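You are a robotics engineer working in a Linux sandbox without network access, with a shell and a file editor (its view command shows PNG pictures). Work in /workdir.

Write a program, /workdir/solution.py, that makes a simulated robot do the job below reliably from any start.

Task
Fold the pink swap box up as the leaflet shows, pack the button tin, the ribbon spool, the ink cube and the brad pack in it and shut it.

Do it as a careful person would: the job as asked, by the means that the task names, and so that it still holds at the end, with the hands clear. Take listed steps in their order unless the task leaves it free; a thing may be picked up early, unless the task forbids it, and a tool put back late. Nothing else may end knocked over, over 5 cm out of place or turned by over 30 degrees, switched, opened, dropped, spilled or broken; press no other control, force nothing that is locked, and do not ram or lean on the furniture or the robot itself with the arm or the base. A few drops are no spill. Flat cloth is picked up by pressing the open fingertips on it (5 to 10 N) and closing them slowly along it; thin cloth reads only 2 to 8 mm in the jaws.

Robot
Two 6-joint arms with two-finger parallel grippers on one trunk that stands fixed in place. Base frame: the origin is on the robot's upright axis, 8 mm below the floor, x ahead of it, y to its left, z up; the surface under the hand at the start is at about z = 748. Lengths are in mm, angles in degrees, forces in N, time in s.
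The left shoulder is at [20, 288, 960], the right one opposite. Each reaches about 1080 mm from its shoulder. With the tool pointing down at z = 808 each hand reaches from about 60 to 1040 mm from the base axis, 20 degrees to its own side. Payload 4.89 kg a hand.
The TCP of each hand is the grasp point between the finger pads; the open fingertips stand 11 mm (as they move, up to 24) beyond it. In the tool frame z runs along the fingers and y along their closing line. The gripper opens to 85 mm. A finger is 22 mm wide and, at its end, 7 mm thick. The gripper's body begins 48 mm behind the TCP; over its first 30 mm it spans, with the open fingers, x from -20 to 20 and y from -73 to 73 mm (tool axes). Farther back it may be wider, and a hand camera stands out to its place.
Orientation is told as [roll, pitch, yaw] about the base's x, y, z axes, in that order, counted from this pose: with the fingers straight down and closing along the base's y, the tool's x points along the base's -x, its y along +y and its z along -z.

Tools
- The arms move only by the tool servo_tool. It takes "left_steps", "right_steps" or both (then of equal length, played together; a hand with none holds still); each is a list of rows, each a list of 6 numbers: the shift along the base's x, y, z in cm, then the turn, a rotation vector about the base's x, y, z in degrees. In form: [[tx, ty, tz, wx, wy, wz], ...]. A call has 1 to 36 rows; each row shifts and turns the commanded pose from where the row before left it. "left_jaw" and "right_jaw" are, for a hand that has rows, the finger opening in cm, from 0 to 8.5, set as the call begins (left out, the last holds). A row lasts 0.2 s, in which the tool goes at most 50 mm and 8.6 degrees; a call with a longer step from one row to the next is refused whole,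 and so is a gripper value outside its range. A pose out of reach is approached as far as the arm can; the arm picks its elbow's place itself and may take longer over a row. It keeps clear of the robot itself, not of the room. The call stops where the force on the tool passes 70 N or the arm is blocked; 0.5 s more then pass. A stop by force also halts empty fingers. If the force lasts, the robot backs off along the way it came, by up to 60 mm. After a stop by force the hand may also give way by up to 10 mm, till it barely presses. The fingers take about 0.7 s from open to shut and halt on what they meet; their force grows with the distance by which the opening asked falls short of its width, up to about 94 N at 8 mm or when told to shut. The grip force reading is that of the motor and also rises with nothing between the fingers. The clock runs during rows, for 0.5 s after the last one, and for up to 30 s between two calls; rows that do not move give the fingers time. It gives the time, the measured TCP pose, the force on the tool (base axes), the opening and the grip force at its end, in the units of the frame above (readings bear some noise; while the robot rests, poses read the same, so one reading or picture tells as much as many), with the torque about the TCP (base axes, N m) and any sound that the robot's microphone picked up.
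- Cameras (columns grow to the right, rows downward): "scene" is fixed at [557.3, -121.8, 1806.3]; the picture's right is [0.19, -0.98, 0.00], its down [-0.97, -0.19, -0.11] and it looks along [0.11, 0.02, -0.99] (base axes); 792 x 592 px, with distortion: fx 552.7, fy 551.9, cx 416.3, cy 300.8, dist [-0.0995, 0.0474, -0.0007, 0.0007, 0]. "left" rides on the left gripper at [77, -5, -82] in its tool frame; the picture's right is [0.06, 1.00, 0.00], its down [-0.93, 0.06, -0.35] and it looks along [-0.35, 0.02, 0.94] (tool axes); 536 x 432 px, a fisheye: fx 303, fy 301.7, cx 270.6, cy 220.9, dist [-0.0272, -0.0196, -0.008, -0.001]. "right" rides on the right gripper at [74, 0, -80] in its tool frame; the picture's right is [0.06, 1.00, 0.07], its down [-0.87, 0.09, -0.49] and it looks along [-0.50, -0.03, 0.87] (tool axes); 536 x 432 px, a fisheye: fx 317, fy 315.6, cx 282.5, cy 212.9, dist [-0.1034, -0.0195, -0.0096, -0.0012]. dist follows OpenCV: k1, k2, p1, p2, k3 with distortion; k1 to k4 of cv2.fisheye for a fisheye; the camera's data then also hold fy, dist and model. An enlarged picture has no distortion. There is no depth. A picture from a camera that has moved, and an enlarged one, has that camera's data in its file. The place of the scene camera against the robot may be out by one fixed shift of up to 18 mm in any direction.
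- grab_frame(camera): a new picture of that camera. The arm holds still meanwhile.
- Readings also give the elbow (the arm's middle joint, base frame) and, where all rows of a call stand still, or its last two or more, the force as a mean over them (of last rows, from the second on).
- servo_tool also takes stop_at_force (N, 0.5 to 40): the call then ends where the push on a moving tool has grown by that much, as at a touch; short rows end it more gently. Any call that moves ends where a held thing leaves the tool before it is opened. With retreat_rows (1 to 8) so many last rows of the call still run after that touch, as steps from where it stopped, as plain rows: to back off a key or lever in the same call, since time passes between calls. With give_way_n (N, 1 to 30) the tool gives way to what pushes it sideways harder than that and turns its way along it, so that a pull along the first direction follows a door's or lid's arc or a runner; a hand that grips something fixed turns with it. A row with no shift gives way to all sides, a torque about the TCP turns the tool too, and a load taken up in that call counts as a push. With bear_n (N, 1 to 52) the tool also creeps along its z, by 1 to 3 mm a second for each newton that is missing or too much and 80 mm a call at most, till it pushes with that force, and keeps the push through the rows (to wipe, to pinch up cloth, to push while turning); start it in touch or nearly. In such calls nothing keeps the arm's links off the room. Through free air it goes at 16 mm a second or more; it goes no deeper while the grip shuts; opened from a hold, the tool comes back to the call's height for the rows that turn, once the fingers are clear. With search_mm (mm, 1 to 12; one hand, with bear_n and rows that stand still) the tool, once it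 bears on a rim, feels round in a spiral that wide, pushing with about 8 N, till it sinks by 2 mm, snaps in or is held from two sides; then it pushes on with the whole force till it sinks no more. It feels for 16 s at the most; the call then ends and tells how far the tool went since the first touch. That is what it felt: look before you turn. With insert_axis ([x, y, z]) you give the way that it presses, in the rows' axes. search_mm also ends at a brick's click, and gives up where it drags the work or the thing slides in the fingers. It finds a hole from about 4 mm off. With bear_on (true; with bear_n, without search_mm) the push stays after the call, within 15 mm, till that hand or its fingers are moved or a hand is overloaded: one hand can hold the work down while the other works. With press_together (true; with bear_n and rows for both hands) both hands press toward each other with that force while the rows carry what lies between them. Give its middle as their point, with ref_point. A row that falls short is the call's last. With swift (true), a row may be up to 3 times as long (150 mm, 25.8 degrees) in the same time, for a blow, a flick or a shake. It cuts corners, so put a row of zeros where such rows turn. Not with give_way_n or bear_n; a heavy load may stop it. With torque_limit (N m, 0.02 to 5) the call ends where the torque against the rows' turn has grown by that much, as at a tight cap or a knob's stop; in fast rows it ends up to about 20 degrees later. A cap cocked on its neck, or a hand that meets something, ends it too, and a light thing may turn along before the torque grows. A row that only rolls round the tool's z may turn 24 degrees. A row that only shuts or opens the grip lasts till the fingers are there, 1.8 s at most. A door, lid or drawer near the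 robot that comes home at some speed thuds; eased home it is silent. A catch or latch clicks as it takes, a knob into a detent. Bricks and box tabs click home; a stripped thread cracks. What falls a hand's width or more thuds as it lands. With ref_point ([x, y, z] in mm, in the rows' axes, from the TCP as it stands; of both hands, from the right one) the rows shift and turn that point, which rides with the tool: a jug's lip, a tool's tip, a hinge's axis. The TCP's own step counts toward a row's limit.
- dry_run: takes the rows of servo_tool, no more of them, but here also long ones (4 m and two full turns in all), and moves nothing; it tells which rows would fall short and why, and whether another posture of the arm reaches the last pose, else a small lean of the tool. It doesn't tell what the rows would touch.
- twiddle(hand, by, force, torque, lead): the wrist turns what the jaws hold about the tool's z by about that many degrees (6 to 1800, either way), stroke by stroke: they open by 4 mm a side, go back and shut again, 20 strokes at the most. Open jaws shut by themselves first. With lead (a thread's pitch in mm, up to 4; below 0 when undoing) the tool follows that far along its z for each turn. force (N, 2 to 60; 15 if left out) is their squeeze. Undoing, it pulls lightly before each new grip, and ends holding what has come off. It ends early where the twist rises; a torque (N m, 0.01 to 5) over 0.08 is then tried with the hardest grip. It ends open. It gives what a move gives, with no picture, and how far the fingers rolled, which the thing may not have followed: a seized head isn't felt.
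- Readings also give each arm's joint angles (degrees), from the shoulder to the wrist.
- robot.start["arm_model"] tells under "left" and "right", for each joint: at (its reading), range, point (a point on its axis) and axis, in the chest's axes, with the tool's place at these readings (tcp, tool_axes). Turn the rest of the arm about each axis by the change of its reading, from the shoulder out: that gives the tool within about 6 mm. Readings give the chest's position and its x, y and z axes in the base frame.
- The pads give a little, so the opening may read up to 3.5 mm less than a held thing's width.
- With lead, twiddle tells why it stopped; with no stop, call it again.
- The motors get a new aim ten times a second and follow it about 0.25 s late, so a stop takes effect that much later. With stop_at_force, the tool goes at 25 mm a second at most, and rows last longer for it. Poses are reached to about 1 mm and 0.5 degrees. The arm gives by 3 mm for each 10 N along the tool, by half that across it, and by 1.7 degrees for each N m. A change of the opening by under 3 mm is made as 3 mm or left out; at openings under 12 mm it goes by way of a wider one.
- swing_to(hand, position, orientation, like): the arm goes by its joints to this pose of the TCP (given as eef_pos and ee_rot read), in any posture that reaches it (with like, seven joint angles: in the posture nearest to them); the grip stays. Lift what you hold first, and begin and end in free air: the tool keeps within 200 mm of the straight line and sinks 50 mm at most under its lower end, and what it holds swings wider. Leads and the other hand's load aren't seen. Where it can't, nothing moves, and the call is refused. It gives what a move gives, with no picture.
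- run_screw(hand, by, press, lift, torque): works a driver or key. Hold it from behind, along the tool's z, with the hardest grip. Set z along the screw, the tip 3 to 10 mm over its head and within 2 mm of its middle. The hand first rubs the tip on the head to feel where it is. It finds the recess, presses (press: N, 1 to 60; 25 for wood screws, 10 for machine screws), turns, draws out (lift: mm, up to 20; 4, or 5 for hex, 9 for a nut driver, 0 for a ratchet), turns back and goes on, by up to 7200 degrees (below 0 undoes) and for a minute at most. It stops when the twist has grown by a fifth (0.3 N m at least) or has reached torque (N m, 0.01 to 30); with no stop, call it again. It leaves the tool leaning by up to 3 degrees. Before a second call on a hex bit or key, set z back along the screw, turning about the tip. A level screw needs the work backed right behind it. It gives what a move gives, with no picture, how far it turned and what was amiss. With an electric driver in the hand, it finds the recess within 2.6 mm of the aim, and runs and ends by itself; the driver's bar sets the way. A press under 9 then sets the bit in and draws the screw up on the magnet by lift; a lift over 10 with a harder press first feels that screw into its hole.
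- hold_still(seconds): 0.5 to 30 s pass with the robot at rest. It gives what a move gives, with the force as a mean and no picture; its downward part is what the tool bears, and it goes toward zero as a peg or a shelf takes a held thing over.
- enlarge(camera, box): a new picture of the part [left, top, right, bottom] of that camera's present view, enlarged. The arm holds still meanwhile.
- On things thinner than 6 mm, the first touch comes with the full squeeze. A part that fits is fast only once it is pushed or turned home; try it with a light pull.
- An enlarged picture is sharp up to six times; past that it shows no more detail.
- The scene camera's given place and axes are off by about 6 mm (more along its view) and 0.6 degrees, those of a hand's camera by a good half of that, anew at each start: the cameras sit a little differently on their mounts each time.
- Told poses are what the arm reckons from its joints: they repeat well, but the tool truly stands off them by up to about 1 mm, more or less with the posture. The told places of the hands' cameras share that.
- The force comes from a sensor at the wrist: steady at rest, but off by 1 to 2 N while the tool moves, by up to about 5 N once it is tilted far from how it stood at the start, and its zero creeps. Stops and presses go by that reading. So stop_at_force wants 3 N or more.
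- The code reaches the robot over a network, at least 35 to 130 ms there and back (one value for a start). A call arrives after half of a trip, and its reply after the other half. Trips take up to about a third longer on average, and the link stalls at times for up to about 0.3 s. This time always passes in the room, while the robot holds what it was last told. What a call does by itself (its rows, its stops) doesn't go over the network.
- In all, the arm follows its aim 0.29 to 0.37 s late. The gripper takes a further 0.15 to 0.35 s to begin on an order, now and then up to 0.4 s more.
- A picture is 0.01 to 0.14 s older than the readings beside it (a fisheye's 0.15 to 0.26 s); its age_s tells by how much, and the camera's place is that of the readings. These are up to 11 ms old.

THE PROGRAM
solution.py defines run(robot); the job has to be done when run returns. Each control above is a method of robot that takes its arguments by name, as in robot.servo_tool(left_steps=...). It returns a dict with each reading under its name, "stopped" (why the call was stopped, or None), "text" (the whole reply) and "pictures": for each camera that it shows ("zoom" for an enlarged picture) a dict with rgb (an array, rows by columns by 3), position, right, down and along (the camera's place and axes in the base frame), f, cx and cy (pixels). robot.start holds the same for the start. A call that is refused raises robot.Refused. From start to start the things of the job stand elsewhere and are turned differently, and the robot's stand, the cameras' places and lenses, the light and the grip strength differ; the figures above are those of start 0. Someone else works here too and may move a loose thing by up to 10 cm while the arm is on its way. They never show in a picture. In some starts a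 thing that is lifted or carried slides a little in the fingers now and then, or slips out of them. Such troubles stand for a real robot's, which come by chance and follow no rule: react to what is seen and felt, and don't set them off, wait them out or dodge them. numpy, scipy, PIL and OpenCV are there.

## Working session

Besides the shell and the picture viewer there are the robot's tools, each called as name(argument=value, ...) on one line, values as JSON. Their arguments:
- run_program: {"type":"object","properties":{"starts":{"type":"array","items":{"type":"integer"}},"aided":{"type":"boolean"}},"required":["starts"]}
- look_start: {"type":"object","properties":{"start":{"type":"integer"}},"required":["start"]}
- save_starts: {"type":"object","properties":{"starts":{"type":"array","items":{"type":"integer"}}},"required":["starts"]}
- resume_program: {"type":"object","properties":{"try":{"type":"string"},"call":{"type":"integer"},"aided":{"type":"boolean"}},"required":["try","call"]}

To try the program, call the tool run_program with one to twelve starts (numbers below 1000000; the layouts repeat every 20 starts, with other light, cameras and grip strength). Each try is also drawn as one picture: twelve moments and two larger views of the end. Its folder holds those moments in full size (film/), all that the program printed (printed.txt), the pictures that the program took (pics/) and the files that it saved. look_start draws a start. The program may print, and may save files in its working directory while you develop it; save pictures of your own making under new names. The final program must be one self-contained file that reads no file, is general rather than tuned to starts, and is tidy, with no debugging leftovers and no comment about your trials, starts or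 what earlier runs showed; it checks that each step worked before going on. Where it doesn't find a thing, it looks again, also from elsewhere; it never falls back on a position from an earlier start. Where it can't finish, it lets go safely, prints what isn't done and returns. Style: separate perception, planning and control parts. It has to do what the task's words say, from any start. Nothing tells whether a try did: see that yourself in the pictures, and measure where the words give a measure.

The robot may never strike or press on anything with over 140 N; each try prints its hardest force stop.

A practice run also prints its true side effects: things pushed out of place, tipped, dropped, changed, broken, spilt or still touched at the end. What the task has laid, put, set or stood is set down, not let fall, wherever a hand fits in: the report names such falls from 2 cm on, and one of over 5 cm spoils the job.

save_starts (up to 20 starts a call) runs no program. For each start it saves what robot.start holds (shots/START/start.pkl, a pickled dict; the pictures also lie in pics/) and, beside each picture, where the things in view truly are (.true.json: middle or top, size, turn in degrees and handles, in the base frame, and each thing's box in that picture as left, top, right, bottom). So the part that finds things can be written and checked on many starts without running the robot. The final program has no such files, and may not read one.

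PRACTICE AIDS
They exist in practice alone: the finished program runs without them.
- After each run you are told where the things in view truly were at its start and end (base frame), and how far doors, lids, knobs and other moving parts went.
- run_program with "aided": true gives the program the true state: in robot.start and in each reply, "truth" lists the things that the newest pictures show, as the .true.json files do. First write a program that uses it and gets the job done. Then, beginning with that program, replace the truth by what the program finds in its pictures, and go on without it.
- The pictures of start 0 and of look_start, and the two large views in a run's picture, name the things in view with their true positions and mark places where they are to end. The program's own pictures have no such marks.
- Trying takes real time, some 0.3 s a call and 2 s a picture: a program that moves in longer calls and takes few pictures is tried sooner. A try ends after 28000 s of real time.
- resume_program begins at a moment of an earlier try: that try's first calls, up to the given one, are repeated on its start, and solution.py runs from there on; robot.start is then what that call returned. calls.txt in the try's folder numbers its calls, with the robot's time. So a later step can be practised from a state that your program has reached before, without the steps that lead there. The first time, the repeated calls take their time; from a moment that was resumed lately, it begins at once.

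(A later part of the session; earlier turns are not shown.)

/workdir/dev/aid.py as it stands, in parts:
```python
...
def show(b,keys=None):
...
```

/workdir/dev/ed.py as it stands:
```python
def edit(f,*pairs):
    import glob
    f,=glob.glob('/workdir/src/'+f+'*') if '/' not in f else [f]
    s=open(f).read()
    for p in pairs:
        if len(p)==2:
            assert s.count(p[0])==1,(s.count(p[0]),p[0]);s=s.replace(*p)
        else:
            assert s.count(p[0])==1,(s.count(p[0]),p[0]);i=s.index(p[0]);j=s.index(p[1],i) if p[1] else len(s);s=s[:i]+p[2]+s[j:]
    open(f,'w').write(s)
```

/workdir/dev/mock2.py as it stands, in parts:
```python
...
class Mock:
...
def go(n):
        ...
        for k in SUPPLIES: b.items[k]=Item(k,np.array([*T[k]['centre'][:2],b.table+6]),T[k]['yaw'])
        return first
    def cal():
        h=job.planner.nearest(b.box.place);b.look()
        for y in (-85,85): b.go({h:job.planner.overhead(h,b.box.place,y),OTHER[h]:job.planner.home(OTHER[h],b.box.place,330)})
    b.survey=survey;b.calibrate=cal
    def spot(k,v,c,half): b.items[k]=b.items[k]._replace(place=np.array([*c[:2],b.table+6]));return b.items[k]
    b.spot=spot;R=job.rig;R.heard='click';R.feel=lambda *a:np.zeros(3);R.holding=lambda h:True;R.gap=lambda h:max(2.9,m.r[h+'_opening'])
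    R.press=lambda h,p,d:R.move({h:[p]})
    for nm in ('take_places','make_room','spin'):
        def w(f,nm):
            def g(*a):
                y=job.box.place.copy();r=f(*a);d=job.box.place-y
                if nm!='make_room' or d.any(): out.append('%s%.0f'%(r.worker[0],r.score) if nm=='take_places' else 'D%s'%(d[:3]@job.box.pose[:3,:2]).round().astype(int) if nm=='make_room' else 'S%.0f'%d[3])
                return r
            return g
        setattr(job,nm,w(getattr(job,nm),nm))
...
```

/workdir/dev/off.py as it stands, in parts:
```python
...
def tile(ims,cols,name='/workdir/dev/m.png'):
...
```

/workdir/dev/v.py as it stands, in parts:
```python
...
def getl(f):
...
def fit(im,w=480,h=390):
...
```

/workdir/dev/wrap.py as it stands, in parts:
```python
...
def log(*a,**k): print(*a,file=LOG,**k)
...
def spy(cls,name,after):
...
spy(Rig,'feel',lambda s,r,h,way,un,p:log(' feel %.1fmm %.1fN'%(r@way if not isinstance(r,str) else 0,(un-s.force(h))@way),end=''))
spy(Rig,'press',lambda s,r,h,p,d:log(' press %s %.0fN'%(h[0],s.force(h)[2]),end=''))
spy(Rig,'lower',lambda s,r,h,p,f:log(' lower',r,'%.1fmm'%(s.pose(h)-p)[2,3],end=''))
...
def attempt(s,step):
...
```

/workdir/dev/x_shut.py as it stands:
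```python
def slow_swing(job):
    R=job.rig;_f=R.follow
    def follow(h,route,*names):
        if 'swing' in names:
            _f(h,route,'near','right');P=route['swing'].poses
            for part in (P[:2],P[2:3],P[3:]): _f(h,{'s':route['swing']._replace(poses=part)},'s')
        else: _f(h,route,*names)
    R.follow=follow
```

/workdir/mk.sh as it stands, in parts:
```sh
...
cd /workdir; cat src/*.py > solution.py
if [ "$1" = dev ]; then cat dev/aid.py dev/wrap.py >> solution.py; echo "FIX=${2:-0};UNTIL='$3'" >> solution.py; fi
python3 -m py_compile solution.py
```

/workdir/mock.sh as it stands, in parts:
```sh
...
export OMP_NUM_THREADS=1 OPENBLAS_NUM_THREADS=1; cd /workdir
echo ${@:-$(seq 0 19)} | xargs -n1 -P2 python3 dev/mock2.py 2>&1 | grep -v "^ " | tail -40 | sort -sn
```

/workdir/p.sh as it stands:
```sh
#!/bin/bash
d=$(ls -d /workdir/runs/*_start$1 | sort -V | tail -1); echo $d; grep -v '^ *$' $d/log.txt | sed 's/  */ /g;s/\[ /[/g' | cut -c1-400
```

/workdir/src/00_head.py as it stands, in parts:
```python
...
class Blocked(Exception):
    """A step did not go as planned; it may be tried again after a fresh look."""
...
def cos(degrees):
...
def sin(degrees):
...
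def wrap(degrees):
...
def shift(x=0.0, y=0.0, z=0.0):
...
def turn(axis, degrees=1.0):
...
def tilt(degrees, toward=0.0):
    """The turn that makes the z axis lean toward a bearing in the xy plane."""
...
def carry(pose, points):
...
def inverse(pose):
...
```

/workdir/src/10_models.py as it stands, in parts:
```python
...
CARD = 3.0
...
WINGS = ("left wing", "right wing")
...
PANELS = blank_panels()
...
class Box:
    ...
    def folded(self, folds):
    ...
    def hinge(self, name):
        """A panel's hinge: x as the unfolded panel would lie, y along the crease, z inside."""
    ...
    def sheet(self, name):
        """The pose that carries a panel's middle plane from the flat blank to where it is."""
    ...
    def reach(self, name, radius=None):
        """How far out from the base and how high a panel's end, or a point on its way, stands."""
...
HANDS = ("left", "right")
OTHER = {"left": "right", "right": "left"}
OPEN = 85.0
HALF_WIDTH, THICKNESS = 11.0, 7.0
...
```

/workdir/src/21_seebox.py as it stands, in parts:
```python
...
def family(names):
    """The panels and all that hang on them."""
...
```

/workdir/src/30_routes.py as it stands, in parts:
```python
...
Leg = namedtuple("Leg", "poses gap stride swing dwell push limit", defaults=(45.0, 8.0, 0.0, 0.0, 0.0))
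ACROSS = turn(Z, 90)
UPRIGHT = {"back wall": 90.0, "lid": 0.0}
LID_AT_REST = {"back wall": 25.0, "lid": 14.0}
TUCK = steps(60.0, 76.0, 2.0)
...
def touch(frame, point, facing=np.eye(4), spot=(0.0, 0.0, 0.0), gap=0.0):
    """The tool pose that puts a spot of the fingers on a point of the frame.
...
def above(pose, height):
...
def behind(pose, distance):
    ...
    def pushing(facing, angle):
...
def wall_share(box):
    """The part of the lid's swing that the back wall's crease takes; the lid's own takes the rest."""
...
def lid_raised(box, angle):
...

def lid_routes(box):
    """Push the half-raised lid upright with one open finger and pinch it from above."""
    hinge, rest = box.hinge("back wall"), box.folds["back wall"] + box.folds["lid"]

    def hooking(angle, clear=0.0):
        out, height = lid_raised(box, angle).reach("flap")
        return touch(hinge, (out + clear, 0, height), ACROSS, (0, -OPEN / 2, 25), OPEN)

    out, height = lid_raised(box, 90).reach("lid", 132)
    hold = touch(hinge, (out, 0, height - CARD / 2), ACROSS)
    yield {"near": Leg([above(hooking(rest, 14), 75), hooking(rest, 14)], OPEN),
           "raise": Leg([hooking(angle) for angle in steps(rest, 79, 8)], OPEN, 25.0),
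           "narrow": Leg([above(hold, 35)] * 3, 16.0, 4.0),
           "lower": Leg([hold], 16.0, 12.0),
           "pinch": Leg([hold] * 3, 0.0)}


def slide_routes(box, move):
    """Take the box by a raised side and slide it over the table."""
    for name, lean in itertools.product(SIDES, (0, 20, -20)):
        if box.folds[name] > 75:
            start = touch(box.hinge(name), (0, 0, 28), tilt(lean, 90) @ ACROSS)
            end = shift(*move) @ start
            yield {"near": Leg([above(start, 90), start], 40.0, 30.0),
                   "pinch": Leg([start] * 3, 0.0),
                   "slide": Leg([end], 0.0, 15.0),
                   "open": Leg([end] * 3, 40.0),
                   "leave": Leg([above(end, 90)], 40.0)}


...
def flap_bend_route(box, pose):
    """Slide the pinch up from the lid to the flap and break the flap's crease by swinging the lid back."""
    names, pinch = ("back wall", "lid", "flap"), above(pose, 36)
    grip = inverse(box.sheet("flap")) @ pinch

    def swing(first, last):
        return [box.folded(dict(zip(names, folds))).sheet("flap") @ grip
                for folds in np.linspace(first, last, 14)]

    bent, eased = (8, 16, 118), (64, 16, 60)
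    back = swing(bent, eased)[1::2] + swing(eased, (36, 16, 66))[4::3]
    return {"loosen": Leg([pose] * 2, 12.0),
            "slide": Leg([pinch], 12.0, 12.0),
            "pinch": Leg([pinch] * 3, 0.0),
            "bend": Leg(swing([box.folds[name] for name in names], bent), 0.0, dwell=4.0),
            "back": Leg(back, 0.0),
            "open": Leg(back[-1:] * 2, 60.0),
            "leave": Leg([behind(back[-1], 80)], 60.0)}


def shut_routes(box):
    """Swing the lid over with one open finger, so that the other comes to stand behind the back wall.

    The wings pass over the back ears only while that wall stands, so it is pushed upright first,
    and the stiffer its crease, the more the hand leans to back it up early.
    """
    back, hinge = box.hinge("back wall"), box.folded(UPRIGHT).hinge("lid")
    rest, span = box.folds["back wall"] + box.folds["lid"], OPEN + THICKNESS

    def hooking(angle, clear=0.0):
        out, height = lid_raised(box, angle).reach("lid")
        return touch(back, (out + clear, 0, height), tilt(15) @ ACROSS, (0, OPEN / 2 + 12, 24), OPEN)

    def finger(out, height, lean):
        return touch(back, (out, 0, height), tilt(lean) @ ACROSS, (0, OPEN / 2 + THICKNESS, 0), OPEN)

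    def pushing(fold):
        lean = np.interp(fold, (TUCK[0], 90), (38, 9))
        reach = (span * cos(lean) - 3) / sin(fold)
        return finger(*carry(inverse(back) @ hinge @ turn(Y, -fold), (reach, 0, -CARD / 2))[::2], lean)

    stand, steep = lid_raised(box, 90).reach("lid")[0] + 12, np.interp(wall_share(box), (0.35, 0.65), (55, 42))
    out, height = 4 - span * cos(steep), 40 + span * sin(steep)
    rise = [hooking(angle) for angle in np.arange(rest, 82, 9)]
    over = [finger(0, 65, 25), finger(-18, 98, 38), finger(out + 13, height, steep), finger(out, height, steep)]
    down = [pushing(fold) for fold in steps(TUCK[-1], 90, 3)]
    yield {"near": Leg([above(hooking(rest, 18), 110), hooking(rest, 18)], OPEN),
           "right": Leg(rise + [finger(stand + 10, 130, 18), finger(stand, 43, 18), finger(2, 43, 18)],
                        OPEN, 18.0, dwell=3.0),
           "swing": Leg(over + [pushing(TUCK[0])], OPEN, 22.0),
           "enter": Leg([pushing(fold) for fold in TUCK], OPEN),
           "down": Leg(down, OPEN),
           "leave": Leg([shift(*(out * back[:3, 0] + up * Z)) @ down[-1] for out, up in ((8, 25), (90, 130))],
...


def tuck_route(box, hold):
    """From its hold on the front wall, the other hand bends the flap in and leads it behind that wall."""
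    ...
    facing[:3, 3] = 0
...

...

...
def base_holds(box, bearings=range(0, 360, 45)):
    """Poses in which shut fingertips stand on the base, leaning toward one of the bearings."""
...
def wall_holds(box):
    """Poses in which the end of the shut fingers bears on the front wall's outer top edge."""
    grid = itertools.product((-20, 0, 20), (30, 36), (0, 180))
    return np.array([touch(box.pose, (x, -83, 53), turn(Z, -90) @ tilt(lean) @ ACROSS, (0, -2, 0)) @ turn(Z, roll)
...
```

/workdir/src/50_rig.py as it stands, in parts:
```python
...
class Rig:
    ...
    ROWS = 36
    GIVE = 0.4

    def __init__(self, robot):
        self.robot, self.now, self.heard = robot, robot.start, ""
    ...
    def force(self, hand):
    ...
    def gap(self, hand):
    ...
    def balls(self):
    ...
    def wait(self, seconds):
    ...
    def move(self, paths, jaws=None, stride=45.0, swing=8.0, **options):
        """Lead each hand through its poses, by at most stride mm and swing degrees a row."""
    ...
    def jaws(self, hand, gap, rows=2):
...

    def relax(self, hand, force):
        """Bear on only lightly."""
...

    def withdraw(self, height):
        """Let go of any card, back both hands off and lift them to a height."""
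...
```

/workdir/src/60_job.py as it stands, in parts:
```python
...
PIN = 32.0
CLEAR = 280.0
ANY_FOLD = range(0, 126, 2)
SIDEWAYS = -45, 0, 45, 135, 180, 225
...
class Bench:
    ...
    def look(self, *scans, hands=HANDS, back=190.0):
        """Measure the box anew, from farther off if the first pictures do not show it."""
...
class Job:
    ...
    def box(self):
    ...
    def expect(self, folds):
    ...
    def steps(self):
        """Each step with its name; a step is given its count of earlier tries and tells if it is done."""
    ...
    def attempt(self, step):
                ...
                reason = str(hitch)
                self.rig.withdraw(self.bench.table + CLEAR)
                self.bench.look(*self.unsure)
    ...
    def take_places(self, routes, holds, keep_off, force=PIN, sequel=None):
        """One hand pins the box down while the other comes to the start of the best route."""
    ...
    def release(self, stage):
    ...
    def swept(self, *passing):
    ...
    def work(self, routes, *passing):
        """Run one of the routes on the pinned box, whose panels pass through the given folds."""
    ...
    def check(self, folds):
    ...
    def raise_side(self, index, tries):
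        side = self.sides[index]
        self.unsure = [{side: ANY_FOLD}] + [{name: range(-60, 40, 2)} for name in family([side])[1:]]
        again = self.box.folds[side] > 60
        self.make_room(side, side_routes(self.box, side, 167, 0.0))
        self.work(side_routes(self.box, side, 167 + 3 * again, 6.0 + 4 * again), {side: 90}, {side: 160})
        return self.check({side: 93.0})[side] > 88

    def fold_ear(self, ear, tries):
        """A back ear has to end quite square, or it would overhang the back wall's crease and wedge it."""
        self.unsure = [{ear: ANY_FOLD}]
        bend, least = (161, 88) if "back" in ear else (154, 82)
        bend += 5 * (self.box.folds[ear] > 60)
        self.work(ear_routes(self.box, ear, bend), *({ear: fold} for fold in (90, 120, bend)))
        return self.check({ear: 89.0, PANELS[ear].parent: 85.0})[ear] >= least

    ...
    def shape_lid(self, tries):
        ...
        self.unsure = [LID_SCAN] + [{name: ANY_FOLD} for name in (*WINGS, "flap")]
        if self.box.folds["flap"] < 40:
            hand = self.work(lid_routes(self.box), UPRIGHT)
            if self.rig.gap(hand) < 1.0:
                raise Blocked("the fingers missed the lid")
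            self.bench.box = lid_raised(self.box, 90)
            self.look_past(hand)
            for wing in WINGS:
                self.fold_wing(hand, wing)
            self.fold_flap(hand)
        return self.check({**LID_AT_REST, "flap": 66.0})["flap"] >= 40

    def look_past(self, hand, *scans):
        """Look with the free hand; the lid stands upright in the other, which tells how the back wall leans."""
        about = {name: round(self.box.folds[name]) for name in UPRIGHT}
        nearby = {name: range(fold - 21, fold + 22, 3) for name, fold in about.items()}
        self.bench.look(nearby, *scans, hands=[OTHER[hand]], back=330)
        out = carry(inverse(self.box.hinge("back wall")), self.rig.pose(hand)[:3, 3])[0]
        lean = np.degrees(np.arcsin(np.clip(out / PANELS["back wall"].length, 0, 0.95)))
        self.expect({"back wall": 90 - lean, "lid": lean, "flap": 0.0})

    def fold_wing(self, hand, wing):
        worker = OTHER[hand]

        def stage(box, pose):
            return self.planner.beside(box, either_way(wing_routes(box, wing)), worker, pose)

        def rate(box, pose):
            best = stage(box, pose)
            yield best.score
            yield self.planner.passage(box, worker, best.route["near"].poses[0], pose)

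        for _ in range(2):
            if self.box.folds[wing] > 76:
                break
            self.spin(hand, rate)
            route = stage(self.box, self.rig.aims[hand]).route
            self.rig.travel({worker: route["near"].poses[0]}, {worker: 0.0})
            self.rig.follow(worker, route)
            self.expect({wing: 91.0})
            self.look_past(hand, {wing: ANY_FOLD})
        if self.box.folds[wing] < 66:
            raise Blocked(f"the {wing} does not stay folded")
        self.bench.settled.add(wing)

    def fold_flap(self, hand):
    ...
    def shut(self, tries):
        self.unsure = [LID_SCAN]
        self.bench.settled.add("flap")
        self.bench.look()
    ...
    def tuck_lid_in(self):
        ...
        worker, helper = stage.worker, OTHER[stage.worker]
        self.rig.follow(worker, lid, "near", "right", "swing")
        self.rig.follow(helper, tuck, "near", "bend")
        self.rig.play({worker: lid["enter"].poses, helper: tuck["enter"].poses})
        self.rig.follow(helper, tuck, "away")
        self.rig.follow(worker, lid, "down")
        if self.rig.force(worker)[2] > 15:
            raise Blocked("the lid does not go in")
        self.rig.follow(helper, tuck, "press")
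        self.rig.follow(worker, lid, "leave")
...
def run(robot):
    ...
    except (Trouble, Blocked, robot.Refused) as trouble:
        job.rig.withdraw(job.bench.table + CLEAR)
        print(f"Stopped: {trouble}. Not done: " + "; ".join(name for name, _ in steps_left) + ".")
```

```bash
cd /workdir && python3 - <<'E'
exec(open('dev/ed.py').read())
edit('30',
('def shut_routes(box):','    back, hinge = box.hinge("back wall"), box.folded(UPRIGHT)','''def shut_routes(box):
    """Swing the lid over with one open finger, so that the other comes to stand behind the back wall.

    The wings pass over the back ears only while that wall stands, so the hand leans far to back it up early.
    """
'''),
('lean = np.interp(fold, (TUCK[0], 90), (38, 9))','lean = np.interp(fold, (45, TUCK[0], 90), (50, 38, 9))'),
('    stand, steep = lid_raised','    down = [pushing','''    rise = [hooking(angle) for angle in steps(min(rest, 75), 80, 9)]
    low = finger(lid_raised(box, 90).reach("lid")[0] + 12, 108, 50)
    over = [pushing(fold) for fold in steps(45, TUCK[0], 5)]
'''),
('           "right": Leg(rise','           "enter": Leg([pushing(fold) for fold in TUCK]','''           "swing": Leg([*rise, low, *over], OPEN, 18.0),
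'''),
('def slide_routes(','''def wall_arc(box, pose, fold):
    """Poses in which the pinched lid stays upright while it leads the back wall round to a fold."""
    grip = inverse(box.sheet("lid")) @ pose
    return [box.folded({"back wall": wall, "lid": 90 - wall}).sheet("lid") @ grip
            for wall in steps(box.folds["back wall"], fold, 15)[1:]]


def lid_release_route(box, pose):
    back = box.hinge("back wall")[:3, 0]
    way = [shift(*(out * back + up * Z)) @ pose for out, up in ((25, 30), (70, 35), (90, 110))]
    return {"open": Leg([pose] * 3, OPEN), "leave": Leg(way, OPEN, 20.0)}


def slide_routes('''))
edit('50',
('    def relax(self','''    def tow(self, hand, way, force):
        """Follow a way, each pose as much higher or lower as keeps up an upward pull."""
        unloaded, lift = self.force(hand), self.GIVE * force
        for pose in way:
            self.move({hand: [above(pose, lift)] * 2}, stride=8.0)
            lift += self.GIVE * np.clip(force - (unloaded - self.force(hand))[2], -10, 10)

    def relax(self'''),
('    def withdraw(self, height):','','''    def withdraw(self, table, hands=HANDS):
        """Let go of any card, back off and rise; a hand that pins the box down goes last."""
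        for hand in sorted(hands, key=lambda hand: self.force(hand)[2]):
            height = self.aims[hand][2, 3] - table
            if height < self.CLEAR:
                with contextlib.suppress(Blocked):
                    self.jaws(hand, OPEN if height > 120 else min(self.gap(hand) + 14, OPEN), 3)
                    clear = behind(self.aims[hand], 90)
                    self.move({hand: [clear, above(clear, max(table + self.CLEAR - clear[2, 3], 0))]}, stride=25.0)


'''),
('    GIVE = 0.4\n','    GIVE = 0.4\n    CLEAR = 280.0\n'))
edit('60',
('CLEAR = 280.0\n',''),
('self.rig.withdraw(self.bench.table + CLEAR)','self.rig.withdraw(self.bench.table)'),
('job.rig.withdraw(job.bench.table + CLEAR)','job.rig.withdraw(job.bench.table)'),
('''        self.unsure = [{side: ANY_FOLD}] + [{name: range(-60, 40, 2)} for name in family([side])[1:]]
''','''        ears = family([side])[1:]
        self.unsure = [{side: ANY_FOLD}] + [{ear: range(-60, 40, 2)} for ear in ears]
'''),
('self.check({side: 93.0})[side] > 88','self.check({side: 93.0, **dict.fromkeys(ears, -40.0)})[side] > 88'),
('''        """A back ear has to end quite square, or it would overhang the back wall's crease and wedge it."""
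''',''),
('        bend, least = (161','        self.work(ear_routes','''        bend = 157 + 5 * (self.box.folds[ear] > 60)
'''),
('[ear] >= least','[ear] > 82'),
('        if self.box.folds["flap"] < 40:','    def fold_wing(','''        if self.box.folds["flap"] < 40:
            hand = self.take_lid()
            try:
                self.look_past(hand)
                for wing in WINGS:
                    self.fold_wing(hand, wing)
            except Blocked:
                self.rig.withdraw(self.bench.table, [OTHER[hand]])
                self.rig.follow(hand, lid_release_route(self.box, self.rig.aims[hand]))
                raise
            self.fold_flap(hand)
        return self.check({**LID_AT_REST, "flap": 66.0})["flap"] >= 40

    def take_lid(self):
        """Pinch the upright lid, and pull the back wall square with it so that its crease is set."""
        stage = self.take_places(lid_routes(self.box), base_holds(self.box), self.swept(UPRIGHT))
        hand, held = stage.worker, lid_raised(self.box, 90)
        self.rig.follow(hand, stage.route)
        if self.rig.gap(hand) < 1.0:
            raise Blocked("the fingers missed the lid")
        pinch, wall = self.rig.aims[hand], max(held.folds["back wall"], 52)
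        self.rig.tow(hand, wall_arc(held, pinch, 88), 5.0)
        self.rig.wait(4.0)
        self.rig.move({hand: wall_arc(held, pinch, 70)[-1:] + wall_arc(held, pinch, wall)[-1:]}, stride=8.0)
        self.release(stage)
        self.expect({"back wall": wall, "lid": 90 - wall})
        return hand

    def look_past(self, hand, *scans):
        """Look with the free hand; the lid stands upright in the other, which tells how the back wall leans.

        From one side it can only be told whether a wing is folded at all.
        """
        about = {name: round(self.box.folds[name]) for name in UPRIGHT}
        nearby = {name: range(fold - 21, fold + 22, 3) for name, fold in about.items()}
        self.bench.look(nearby, *scans, hands=[OTHER[hand]], back=330)
        out = carry(inverse(self.box.hinge("back wall")), self.rig.pose(hand)[:3, 3])[0]
        lean = np.degrees(np.arcsin(np.clip(out / PANELS["back wall"].length, 0, 0.95)))
        self.expect({"back wall": 90 - lean, "lid": lean, "flap": 0.0,
                     **{wing: 90.0 * (self.box.folds[wing] > 45) for wing in WINGS}})

'''),
('''        for _ in range(2):
            if self.box.folds[wing] > 76:
                break
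''','''        for _ in range(2):
            if self.box.folds[wing]:
                break
'''),
('''        if self.box.folds[wing] < 66:
            raise Blocked(f"the {wing} does not stay folded")
        self.bench.settled.add(wing)
''','''        if not self.box.folds[wing]:
            raise Blocked(f"the {wing} does not stay folded")
'''),
('"near", "right", "swing"','"near", "swing"'),
('self.bench.settled.add("flap")','self.bench.settled.update((*WINGS, "flap"))'),
)
open('dev/x_shut.py','w').write('''def slow_swing(job):
    R=job.rig;_f=R.follow
    def follow(h,route,*names):
        if 'swing' in names:
            _f(h,route,'near');P=route['swing'].poses;a,b=P[-5:-3]
            for part in (P[:-4],[a+(b-a)*.5],[a+(b-a)*.75],P[-4:-3],P[-3:]): _f(h,{'s':route['swing']._replace(poses=part)},'s')
        else: _f(h,route,*names)
    R.follow=follow
''')
edit('dev/wrap.py',("spy(Rig,'press'","spy(Rig,'tow',lambda s,r,h,w,f:log(' tow %.1fmm %.0fN'%((s.aims[h]-w[-1])[2,3],s.force(h)[2]),end=''))\nspy(Rig,'press'"))
edit('dev/mock2.py',("R.press=lambda h,p,d:R.move({h:[p]})","R.press=lambda h,p,d:R.move({h:[p]});R.tow=lambda h,w,f:R.move({h:w})"))
E
cat dev/x_shut.py - <<'E' | ./rs.sh 057_start9/state_203 && echo built
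def main(job):
    slow_swing(job)
    for k in (0,-1): job.attempt(job.todo[k][1])
E
```

```text
built
```

resume_program(try="057_start9", call=203, aided=true)

```text
start 9: the program ran to its end; ended at 585 s after 117 calls; force stops 1, the hardest at 80 N; side effects: none; picture: runs/059_start9/film.png
truly, at the start (base frame, mm): pink swap box middle [544.0, 93.0, 747.0], turned -70.0 degrees; button tin middle [441.0, -205.0, 761.0], turned 14.0 degrees; pink swap box inside top [545.0, 94.0, 748.0], turned -70.0 degrees; ribbon spool middle [474.0, -332.0, 761.0], turned 78.0 degrees; ink cube middle [434.0, -261.0, 761.0], turned -11.0 degrees; brad pack middle [524.0, -224.0, 760.0], turned -120.0 degrees; supplies board middle [471.0, -258.0, 748.0], turned -120.0 degrees; pink swap box back wall middle [644.0, 129.0, 747.0], turned to -0.0 degrees (shut 90.0, open 0.0); pink swap box left side middle [505.0, 203.0, 747.0], turned to 0.0 degrees (shut 90.0, open 0.0); pink swap box front wall middle [443.0, 57.0, 747.0], turned to -0.0 degrees (shut 90.0, open 0.0); pink swap box right side middle [583.0, -17.0, 747.0], turned to 0.0 degrees (shut 90.0, open 0.0); pink swap box left back ear middle [605.0, 238.0, 747.0], turned to 0.0 degrees (shut 90.0, open 0.0); pink swap box wall top middle [417.0, 47.0, 747.0], turned to -0.0 degrees (shut 90.0, open 0.0); pink swap box left front ear middle [403.0, 166.0, 747.0], turned to -0.0 degrees (shut 90.0, open 0.0); pink swap box right back ear middle [683.0, 19.0, 747.0], turned to 0.0 degrees (shut 90.0, open 0.0); pink swap box inner wall middle [390.0, 38.0, 747.0], turned to -0.0 degrees (shut 90.0, open 0.0)
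truly, at the end (base frame, mm): pink swap box middle [506.0, 82.0, 747.0], turned 95.0 degrees; button tin middle [441.0, -205.0, 761.0], turned 14.0 degrees; pink swap box inside top [504.0, 82.0, 748.0], turned 95.0 degrees; ribbon spool middle [474.0, -332.0, 761.0], turned 78.0 degrees; ink cube middle [434.0, -261.0, 761.0], turned -11.0 degrees; brad pack middle [524.0, -224.0, 760.0], turned -120.0 degrees; pink swap box right back ear middle [423.0, 139.0, 771.0], turned to 90.1 degrees (shut 90.0, open 0.0); pink swap box left back ear middle [433.0, 13.0, 771.0], turned to 90.7 degrees (shut 90.0, open 0.0); pink swap box left lid wing middle [508.0, -5.0, 775.0], turned to 89.7 degrees (shut 90.0, open 0.0); pink swap box right lid wing middle [494.0, 169.0, 775.0], turned to 88.6 degrees (shut 90.0, open 0.0); pink swap box left side middle [513.0, -8.0, 772.0], turned to 91.5 degrees (shut 90.0, open 0.0); pink swap box right side middle [499.0, 173.0, 772.0], turned to 90.6 degrees (shut 90.0, open 0.0); pink swap box lid middle [499.0, 82.0, 794.0], turned to 94.3 degrees (shut 90.0, open 0.0); pink swap box back wall middle [424.0, 76.0, 772.0], turned to 87.7 degrees (shut 90.0, open 0.0); supplies board middle [471.0, -258.0, 748.0], turned -120.0 degrees; pink swap box wall top middle [584.0, 88.0, 797.0], turned to 91.3 degrees (shut 90.0, open 0.0)
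truly, parts that move: pink swap box back wall turns from 90 (shut) to 0 (open) degrees: -0 at the start, -0 to 90.5 on the way, 87.7 at the end; pink swap box left side turns from 90 (shut) to 0 (open) degrees: 0 at the start, 0 to 91.5 on the way, 91.5 at the end; pink swap box front wall turns from 90 (shut) to 0 (open) degrees: -0 at the start, -0 to 90.6 on the way, 89.4 at the end; pink swap box right side turns from 90 (shut) to 0 (open) degrees: 0 at the start, 0 to 90.6 on the way, 90.6 at the end; pink swap box left back ear turns from 90 (shut) to 0 (open) degrees: 0 at the start, 0 to 168 on the way, 90.7 at the end; pink swap box wall top turns from 90 (shut) to 0 (open) degrees: -0 at the start, -0 to 92.2 on the way, 91.3 at the end; pink swap box left front ear turns from 90 (shut) to 0 (open) degrees: -0 at the start, -0 to -0 on the way, -0 at the end; pink swap box right back ear turns from 90 (shut) to 0 (open) degrees: 0 at the start, 0 to 167.9 on the way, 90.1 at the end
```

```bash
cd /workdir && ./p.sh 9 | cut -c1-1200; tail -c 1500 runs/059_start9/log.txt
```

```text
/workdir/runs/059_start9
# shape_lid t=367 c0 gl 1.9 0.90 press r 26N l: [-2 1 1] tow 3.5mm -1N dwell 7N 22N f=-2 l=13 bw=80
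 L1 0.91 fw=90 wt=90 iw=90 bw=42 l=50 ls=90 rs=90 lfe=90 rfe=90 lbe=90 rbe=89 rw=2
 room [15. -15.] spin -135 [15. -15.] l: [4 0 3] dwell 4N 6N lw=159 l=47 bw=43 r: [-2 -1 -1] 
 L2 moved [2. 7. 0.] err [-2.2 2.9 0.4 1.1] 0.77 bw=39(-4) l=51(+4) f=3 lw=135(+43) rw=4(+4)
 spin 150 [0. 0.] l: [0 1 0] dwell 4N 6N rw=154 r: [1 1 -2] 
 L3 moved [-1. 6. -1.] 0.87 lw=92 rw=90
 spin -210 [0. 0.] l: [1 -3 1] 
 L4 0.92 bw=40 f=-2 lw=99(+6)
 press r 31N dwell 6N 32N f=117 l=17 l: [0 0 3] 
 L5 0.90 bw=20 l=26 f=62 lw=92
# shut t=503 c60 
 L6 0.89 
 gl 0.5 0.74 press l 17N r:near [1 1 0] t0 l=25 f=64 r:s [0 2 0] t0 bw=37 l=46 lbe=88 rbe=89 r:s [-2 2 0] t0 bw=56 l=60 lbe=88 rbe=89 r:s [-3 8 6] t0 bw=65 l=60 lbe=94 rbe=94 r:s [-6 39 15] t0 bw=68 l=59 lbe=116 rbe=116 r:s [-7 43 33] t1 bw=72 l=58 lbe=150 rbe=150 l:near+bend [-1 -8 1] t0 bw=77 l=56 f=66 lbe=166 l:away [0 0 3] t0 bw=80 l=54 f=67 lbe=168 rbe=167 
 STOP@80 stopped in row 4 (right hand): the force on the tool passed its limit at 80 N (the readings are from after the stop); the commanded pose is now the measured one []
 r:down [-4 16 13] t2 bw=81 l=54 f=67 lbe=168 rbe=168 BLOCKED stopped in row 4 (right hand): the force on the tool passed its limit at 80 N (the readings are from after the stop); the commanded pose is now the measured one
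 L7 moved [19. 3. 0.] 0.82 bw=37 l=36 f=62(+7) lbe=90(-10) rbe=89(-10)
# shut 1 t=545 c88 
 L8 0.87 bw=39 l=33 f=62(+7) lbe=90(-10) rbe=89(-10)
 gl 0.8 0.82 press l 16N r:near [0 0 0] t0 l=34 f=55 r:s [-1 2 1] t0 bw=45 l=39 lbe=100 rbe=100 r:s [-1 3 1] t0 bw=65 l=50 lbe=100 rbe=100 r:s [0 3 0] t0 bw=75 l=53 lbe=100 rbe=100 r:s [0 3 0] t0 bw=84 l=54 f=55 lbe=100 rbe=100 r:s [-2 12 13] t0 bw=83 l=62 f=45 lbe=98 rbe=96 
 STOP@104 stopped in row 3 (right hand): the held thing left the tool; the commanded pose is now the measured one []
 l:near+bend [1 -5 4] t0 bw=84 l=68 f=111 lbe=92 rbe=91 l:away [0 0 3] t0 bw=88 l=78 f=94 lbe=91 rbe=90 r:down [0 1 3] t0 bw=90 l=88 f=92 lbe=91 rbe=90 l:press [0 2 5] t0 bw=90 l=91 f=89 lbe=91 rbe=90 r:leave [1 1 -1] t0 l=92 f=88 l:leave [0 0 3] t0 bw=88 l=94 f=85 lbe=91 rbe=90 dwell 4N 1N f=85 bw=88 l=94
 L9 0.82 bw=92(+4) l=86(-8)
5]  t0 bw=68 l=59 lbe=116 rbe=116  r:s [-7 43 33]  t1 bw=72 l=58 lbe=150 rbe=150  l:near+bend [-1 -8  1]  t0 bw=77 l=56 f=66 lbe=166  l:away [0 0 3]  t0 bw=80 l=54 f=67 lbe=168 rbe=167 
  STOP@80 stopped in row 4 (right hand): the force on the tool passed its limit at 80 N (the readings are from after the stop); the commanded pose is now the measured one []
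 r:down [-4 16 13]  t2 bw=81 l=54 f=67 lbe=168 rbe=168  BLOCKED stopped in row 4 (right hand): the force on the tool passed its limit at 80 N (the readings are from after the stop); the commanded pose is now the measured one

  L7 moved [19.  3.  0.] 0.82 bw=37 l=36 f=62(+7) lbe=90(-10) rbe=89(-10)

# shut 1 t=545 c88 
  L8  0.87 bw=39 l=33 f=62(+7) lbe=90(-10) rbe=89(-10)
 gl 0.8 0.82 press l 16N r:near [0 0 0]  t0 l=34 f=55  r:s [-1  2  1]  t0 bw=45 l=39 lbe=100 rbe=100  r:s [-1  3  1]  t0 bw=65 l=50 lbe=100 rbe=100  r:s [0 3 0]  t0 bw=75 l=53 lbe=100 rbe=100  r:s [0 3 0]  t0 bw=84 l=54 f=55 lbe=100 rbe=100  r:s [-2 12 13]  t0 bw=83 l=62 f=45 lbe=98 rbe=96 
  STOP@104 stopped in row 3 (right hand): the held thing left the tool; the commanded pose is now the measured one []
 l:near+bend [ 1 -5  4]  t0 bw=84 l=68 f=111 lbe=92 rbe=91  l:away [0 0 3]  t0 bw=88 l=78 f=94 lbe=91 rbe=90  r:down [0 1 3]  t0 bw=90 l=88 f=92 lbe=91 rbe=90  l:press [0 2 5]  t0 bw=90 l=91 f=89 lbe=91 rbe=90  r:leave [ 1  1 -1]  t0 l=92 f=88  l:leave [0 0 3]  t0 bw=88 l=94 f=85 lbe=91 rbe=90  dwell 4N 1N f=85 bw=88 l=94
  L9  0.82 bw=92(+4) l=86(-8)
```

```bash
cd /workdir && python3 - <<'E'
exec(open('dev/ed.py').read())
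edit('30',
('def shut_routes(box):','def tuck_route','''def shut_routes(box):
    """Swing the lid over with one open finger, so that the other comes to stand behind the back wall.

    The wings pass over the back ears only while that wall stands. So the finger first pushes close
    above the lid's crease, which brings the wall up ahead of the lid.
    """
    back, rest = box.hinge("back wall"), box.folds["back wall"] + box.folds["lid"]

    def hooking(angle, clear=0.0):
        out, height = lid_raised(box, angle).reach("lid")
        return touch(back, (out + clear, 0, height), tilt(15) @ ACROSS, (0, OPEN / 2 + 12, 24), OPEN)

    def pushing(wall, fold, reach, lean):
        lid = inverse(back) @ box.folded({"back wall": wall}).hinge("lid") @ turn(Y, -fold)
        point = carry(lid, (reach, 0, -CARD / 2))
        return touch(back, point, tilt(lean) @ ACROSS, (0, OPEN / 2 + THICKNESS, 0), OPEN)

    def astride(fold):
        lean = np.interp(fold, (45, TUCK[0], 90), (50, 38, 9))
        return pushing(90, fold, ((OPEN + THICKNESS) * cos(lean) - 3) / sin(fold), lean)

    wall = 90 * wall_share(box)
    low = wall, 90 - wall, max(60 - PANELS["back wall"].length * sin(wall), 18), 28
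    rise = [hooking(angle) for angle in steps(min(rest, 75), 80, 9)] + [pushing(wall, 82 - wall, 80, 28)]
    over = [pushing(*state) for state in np.linspace(low, (88, 42, low[2] + 14, 28), 7)]
    down = [astride(fold) for fold in steps(TUCK[-1], 90, 3)]
    away = [shift(*(out * back[:3, 0] + up * Z)) @ down[-1] for out, up in ((8, 25), (90, 130))]
    yield {"near": Leg([above(hooking(rest, 18), 110), hooking(rest, 18)], OPEN),
           "raise": Leg(rise + over[:1], OPEN, 22.0),
           "swing": Leg(over + [astride(fold) for fold in steps(45, TUCK[0], 5)], OPEN, limit=16.0),
           "enter": Leg([astride(fold) for fold in TUCK], OPEN),
           "down": Leg(down, OPEN, limit=18.0),
           "leave": Leg(away, OPEN, 30.0)}


'''),
('bent, eased = (8, 16, 118), (64, 16, 60)','bent, eased = (19, 4, 120), (74, 6, 60)'),
('swing(eased, (36, 16, 66))','swing(eased, (38, 14, 66))'),
('(-20, 0, 20), (30, 36), (0, 180)','(-20, 0, 20), (36, 42), (0, 180)'),
('''    return [box.folded({"back wall": wall, "lid": 90 - wall}).sheet("lid") @ grip
            for wall in steps(box.folds["back wall"], fold, 15)[1:]]''','''    return [lid_upright(box, wall).sheet("lid") @ grip for wall in steps(box.folds["back wall"], fold, 15)[1:]]'''),
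('def lid_routes(box):','''def lid_upright(box, wall):
    return box.folded({"back wall": wall, "lid": 90 - wall, "flap": 0.0})


def lid_routes(box):'''))
edit('50',
('''        """Follow a way, each pose as much higher or lower as keeps up an upward pull."""
''','    def relax','''        """Follow a way as much higher or lower as keeps up an upward pull; gives its true end."""
        unloaded, lift = self.force(hand), self.GIVE * force
        for pose in way + way[-1:]:
            self.move({hand: [above(pose, lift)] * 2}, stride=8.0)
            lift += self.GIVE * np.clip(force - (unloaded - self.force(hand))[2], -10, force)
        return above(way[-1], lift - self.GIVE * force)

'''))
edit('60',
('        pinch, wall = self.rig.aims[hand]','        return hand\n','''        top = self.rig.tow(hand, wall_arc(held, self.rig.aims[hand], 90), 5.0)
        self.rig.wait(4.0)
        self.rig.move({hand: wall_arc(lid_upright(held, 90), above(top, -2), 55)}, stride=8.0)
        self.release(stage)
        self.bench.box = lid_upright(held, 55)
'''),
('        lean = np.degrees(np.arcsin(np.clip(out','    def fold_wing(','''        wall = np.degrees(np.arccos(np.clip(out / PANELS["back wall"].length, 0, 0.95)))
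        self.bench.box = lid_upright(self.box, wall)
        self.expect({wing: 90.0 * (self.box.folds[wing] > 45) for wing in WINGS})

'''),
('"near", "swing"','"near", "raise", "swing"'),
('helper: tuck["enter"].poses})','helper: tuck["enter"].poses}, stop_at_force=25.0)'),
('''        if self.rig.force(worker)[2] > 15:
            raise Blocked("the lid does not go in")
''',''))
open('dev/x_shut.py','w').write('''def slow_swing(job):
    R=job.rig;_f=R.follow
    def follow(h,route,*names):
        if 'swing' in names:
            _f(h,route,'near','raise');P=route['swing'].poses
            for part in (P[:3],P[3:5],P[5:7],P[7:8],P[8:]): _f(h,{'s':route['swing']._replace(poses=part)},'s')
        else: _f(h,route,*names)
    R.follow=follow
''')
E
cat dev/x_shut.py - <<'E' | ./rs.sh 057_start9/state_203 && echo built
def main(job):
    slow_swing(job)
    for k in (0,-1): job.attempt(job.todo[k][1])
E
```

```text
built
```

resume_program(try="057_start9", call=203, aided=true)

```text
start 9: the program ran to its end; ended at 552 s after 89 calls; force stops 0; side effects: none; picture: runs/060_start9/film.png
truly, at the start (base frame, mm): pink swap box middle [544.0, 93.0, 747.0], turned -70.0 degrees; button tin middle [441.0, -205.0, 761.0], turned 14.0 degrees; pink swap box inside top [545.0, 94.0, 748.0], turned -70.0 degrees; ribbon spool middle [474.0, -332.0, 761.0], turned 78.0 degrees; ink cube middle [434.0, -261.0, 761.0], turned -11.0 degrees; brad pack middle [524.0, -224.0, 760.0], turned -120.0 degrees; supplies board middle [471.0, -258.0, 748.0], turned -120.0 degrees; pink swap box back wall middle [644.0, 129.0, 747.0], turned to -0.0 degrees (shut 90.0, open 0.0); pink swap box left side middle [505.0, 203.0, 747.0], turned to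 0.0 degrees (shut 90.0, open 0.0); pink swap box front wall middle [443.0, 57.0, 747.0], turned to -0.0 degrees (shut 90.0, open 0.0); pink swap box right side middle [583.0, -17.0, 747.0], turned to 0.0 degrees (shut 90.0, open 0.0); pink swap box left back ear middle [605.0, 238.0, 747.0], turned to 0.0 degrees (shut 90.0, open 0.0); pink swap box wall top middle [417.0, 47.0, 747.0], turned to -0.0 degrees (shut 90.0, open 0.0); pink swap box left front ear middle [403.0, 166.0, 747.0], turned to -0.0 degrees (shut 90.0, open 0.0); pink swap box right back ear middle [683.0, 19.0, 747.0], turned to 0.0 degrees (shut 90.0, open 0.0); pink swap box inner wall middle [390.0, 38.0, 747.0], turned to -0.0 degrees (shut 90.0, open 0.0)
truly, at the end (base frame, mm): pink swap box middle [473.0, 66.0, 747.0], turned 95.0 degrees; button tin middle [441.0, -205.0, 761.0], turned 14.0 degrees; pink swap box inside top [471.0, 66.0, 748.0], turned 95.0 degrees; ribbon spool middle [474.0, -332.0, 761.0], turned 78.0 degrees; ink cube middle [434.0, -261.0, 761.0], turned -11.0 degrees; brad pack middle [524.0, -224.0, 760.0], turned -120.0 degrees; pink swap box right back ear middle [389.0, 121.0, 771.0], turned to 89.7 degrees (shut 90.0, open 0.0); pink swap box left back ear middle [401.0, -4.0, 771.0], turned to 89.5 degrees (shut 90.0, open 0.0); pink swap box right lid wing middle [460.0, 152.0, 774.0], turned to 88.8 degrees (shut 90.0, open 0.0); pink swap box left lid wing middle [477.0, -21.0, 774.0], turned to 89.5 degrees (shut 90.0, open 0.0); pink swap box right side middle [464.0, 157.0, 772.0], turned to 90.3 degrees (shut 90.0, open 0.0); pink swap box left side middle [481.0, -25.0, 772.0], turned to 91.4 degrees (shut 90.0, open 0.0); pink swap box lid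 middle [466.0, 65.0, 794.0], turned to 94.4 degrees (shut 90.0, open 0.0); pink swap box back wall middle [391.0, 58.0, 772.0], turned to 87.8 degrees (shut 90.0, open 0.0); supplies board middle [471.0, -258.0, 748.0], turned -120.0 degrees; pink swap box wall top middle [551.0, 73.0, 797.0], turned to 92.0 degrees (shut 90.0, open 0.0)
truly, parts that move: pink swap box back wall turns from 90 (shut) to 0 (open) degrees: -0 at the start, -0 to 90.5 on the way, 87.8 at the end; pink swap box left side turns from 90 (shut) to 0 (open) degrees: 0 at the start, 0 to 91.4 on the way, 91.4 at the end; pink swap box front wall turns from 90 (shut) to 0 (open) degrees: -0 at the start, -0 to 89.9 on the way, 89.4 at the end; pink swap box right side turns from 90 (shut) to 0 (open) degrees: 0 at the start, 0 to 90.3 on the way, 90.3 at the end; pink swap box left back ear turns from 90 (shut) to 0 (open) degrees: 0 at the start, 0 to 90 on the way, 89.5 at the end; pink swap box wall top turns from 90 (shut) to 0 (open) degrees: -0 at the start, -0 to 92.2 on the way, 92 at the end; pink swap box left front ear turns from 90 (shut) to 0 (open) degrees: -0 at the start, -0 to -0 on the way, -0 at the end; pink swap box right back ear turns from 90 (shut) to 0 (open) degrees: 0 at the start, 0 to 90 on the way, 89.7 at the end
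```

```bash
cd /workdir && sed -i 's/cut -c1-400/cut -c1-${W:-400}/' p.sh && W=1200 ./p.sh 9
```

```text
/workdir/runs/060_start9
# shape_lid t=367 c0 gl 1.9 0.90 press r 25N l: [-1 0 0] tow 4.6mm -1N dwell 4N 25N f=-2 l=8 bw=84
 L1 0.90 fw=90 wt=90 iw=90 bw=48 l=43(+4) ls=90 rs=90 lfe=90 rfe=90 lbe=90 rbe=89 rw=3
 room [15. -15.] spin -135 [15. -15.] l: [4 0 3] dwell 5N 7N lw=156 r: [-2 -1 -2] 
 L2 err [-2.1 2.4 0.4 1.1] 0.78 bw=46(-4) l=45(+5) f=5(+5) lw=137(+46) rw=6(+5)
 spin 150 [0. 0.] l: [0 0 0] dwell 3N 5N rw=157 r: [2 0 -1] 
 L3 0.90 l=43 f=-2 lw=91 rw=92
 spin -210 [0. 0.] l: [3 -7 6] 
 L4 moved [-13. -6. 1.] err [2.3 2.1 0.4 0.1] 0.75 l=46 f=11(+16) lw=101(+10) rw=90
 press r 32N dwell 7N 28N f=119 l=11 bw=12 l: [0 0 3] 
 L5 0.92 bw=26 l=28 f=63 lw=88
# shut t=508 c60 
 L6 0.93 
 gl 0.9 0.78 press l 18N r:near+raise [1 2 0] t0 bw=46 l=44 lbe=88 rbe=89 r:s [0 2 -1] t0 bw=60 l=42 lbe=89 rbe=89 r:s [1 2 0] t0 bw=73 l=43 lbe=89 rbe=89 r:s [1 2 0] t0 bw=84 l=48 f=64 lbe=89 rbe=89 r:s [-1 2 0] t0 bw=86 l=51 f=64 lbe=89 rbe=89 r:s [0 2 0] t0 bw=88 l=63 f=64 lbe=90 rbe=90 l:near+bend [0 -5 7] t0 bw=84 l=68 f=110 lbe=89 rbe=89 l:away [0 0 3] t0 bw=88 l=78 f=94 lbe=90 rbe=90 r:down [1 1 2] t0 bw=90 l=88 f=92 lbe=90 rbe=90 l:press [0 2 5] t0 bw=90 l=92 f=88 lbe=90 rbe=90 r:leave [0 0 -1] t0 l=94 f=86 l:leave [0 1 4] t0 bw=88 l=94 f=85 lbe=90 rbe=90 dwell 3N 1N f=85 bw=88 l=94
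 L7 0.79 bw=90 l=88(-6)
```

```bash
cd /workdir && cat > dev/t1.py <<'E'
exec(open('/workdir/dev/v.py').read())
ims=[];P=[]
for k in (1,2,3,4):
    d,b,t=getl('060_start9/00%d'%k)
    print(show(t,'bw l f'),'| model',show(b,'bw l'),'| tcp',carry(inverse(t.pose),d['views'][0].balls[0][:2].mean(0)))
    ims.append(fit(d['views'][0].picture['rgb'],340,260));P.append(fit(d['views'][1].picture['rgb'],340,260))
tile(ims+P,4)
E
python3 dev/t1.py
```

```text
[475.6  82.  745.  -69.9] t0 bw=51 l=40 f=-1 | model [474.3  80.5 745.4 289.8] t0 bw=55 l=35 | tcp [  2.2 110.3 189.3]
[492.9  66.5 745.  155. ] t0 bw=50 l=40 f=-0 | model [489.3  65.3 745.4 155.5] t0 bw=53 l=37 | tcp [  2.1 112.6 188.7]
[488.2  72.7 745.  -55.4] t1 bw=48 l=42 f=-0 | model [490.8  68.9 745.4 306.1] t0 bw=50 l=40 | tcp [  3.7 115.2 188.3]
[472.3  64.1 745.   95.2] t2 bw=49 l=46 f=-5 | model [487.9  72.1 745.4  94.8] t0 bw=47 l=43 | tcp [  7.7 100.3 189.6]
```

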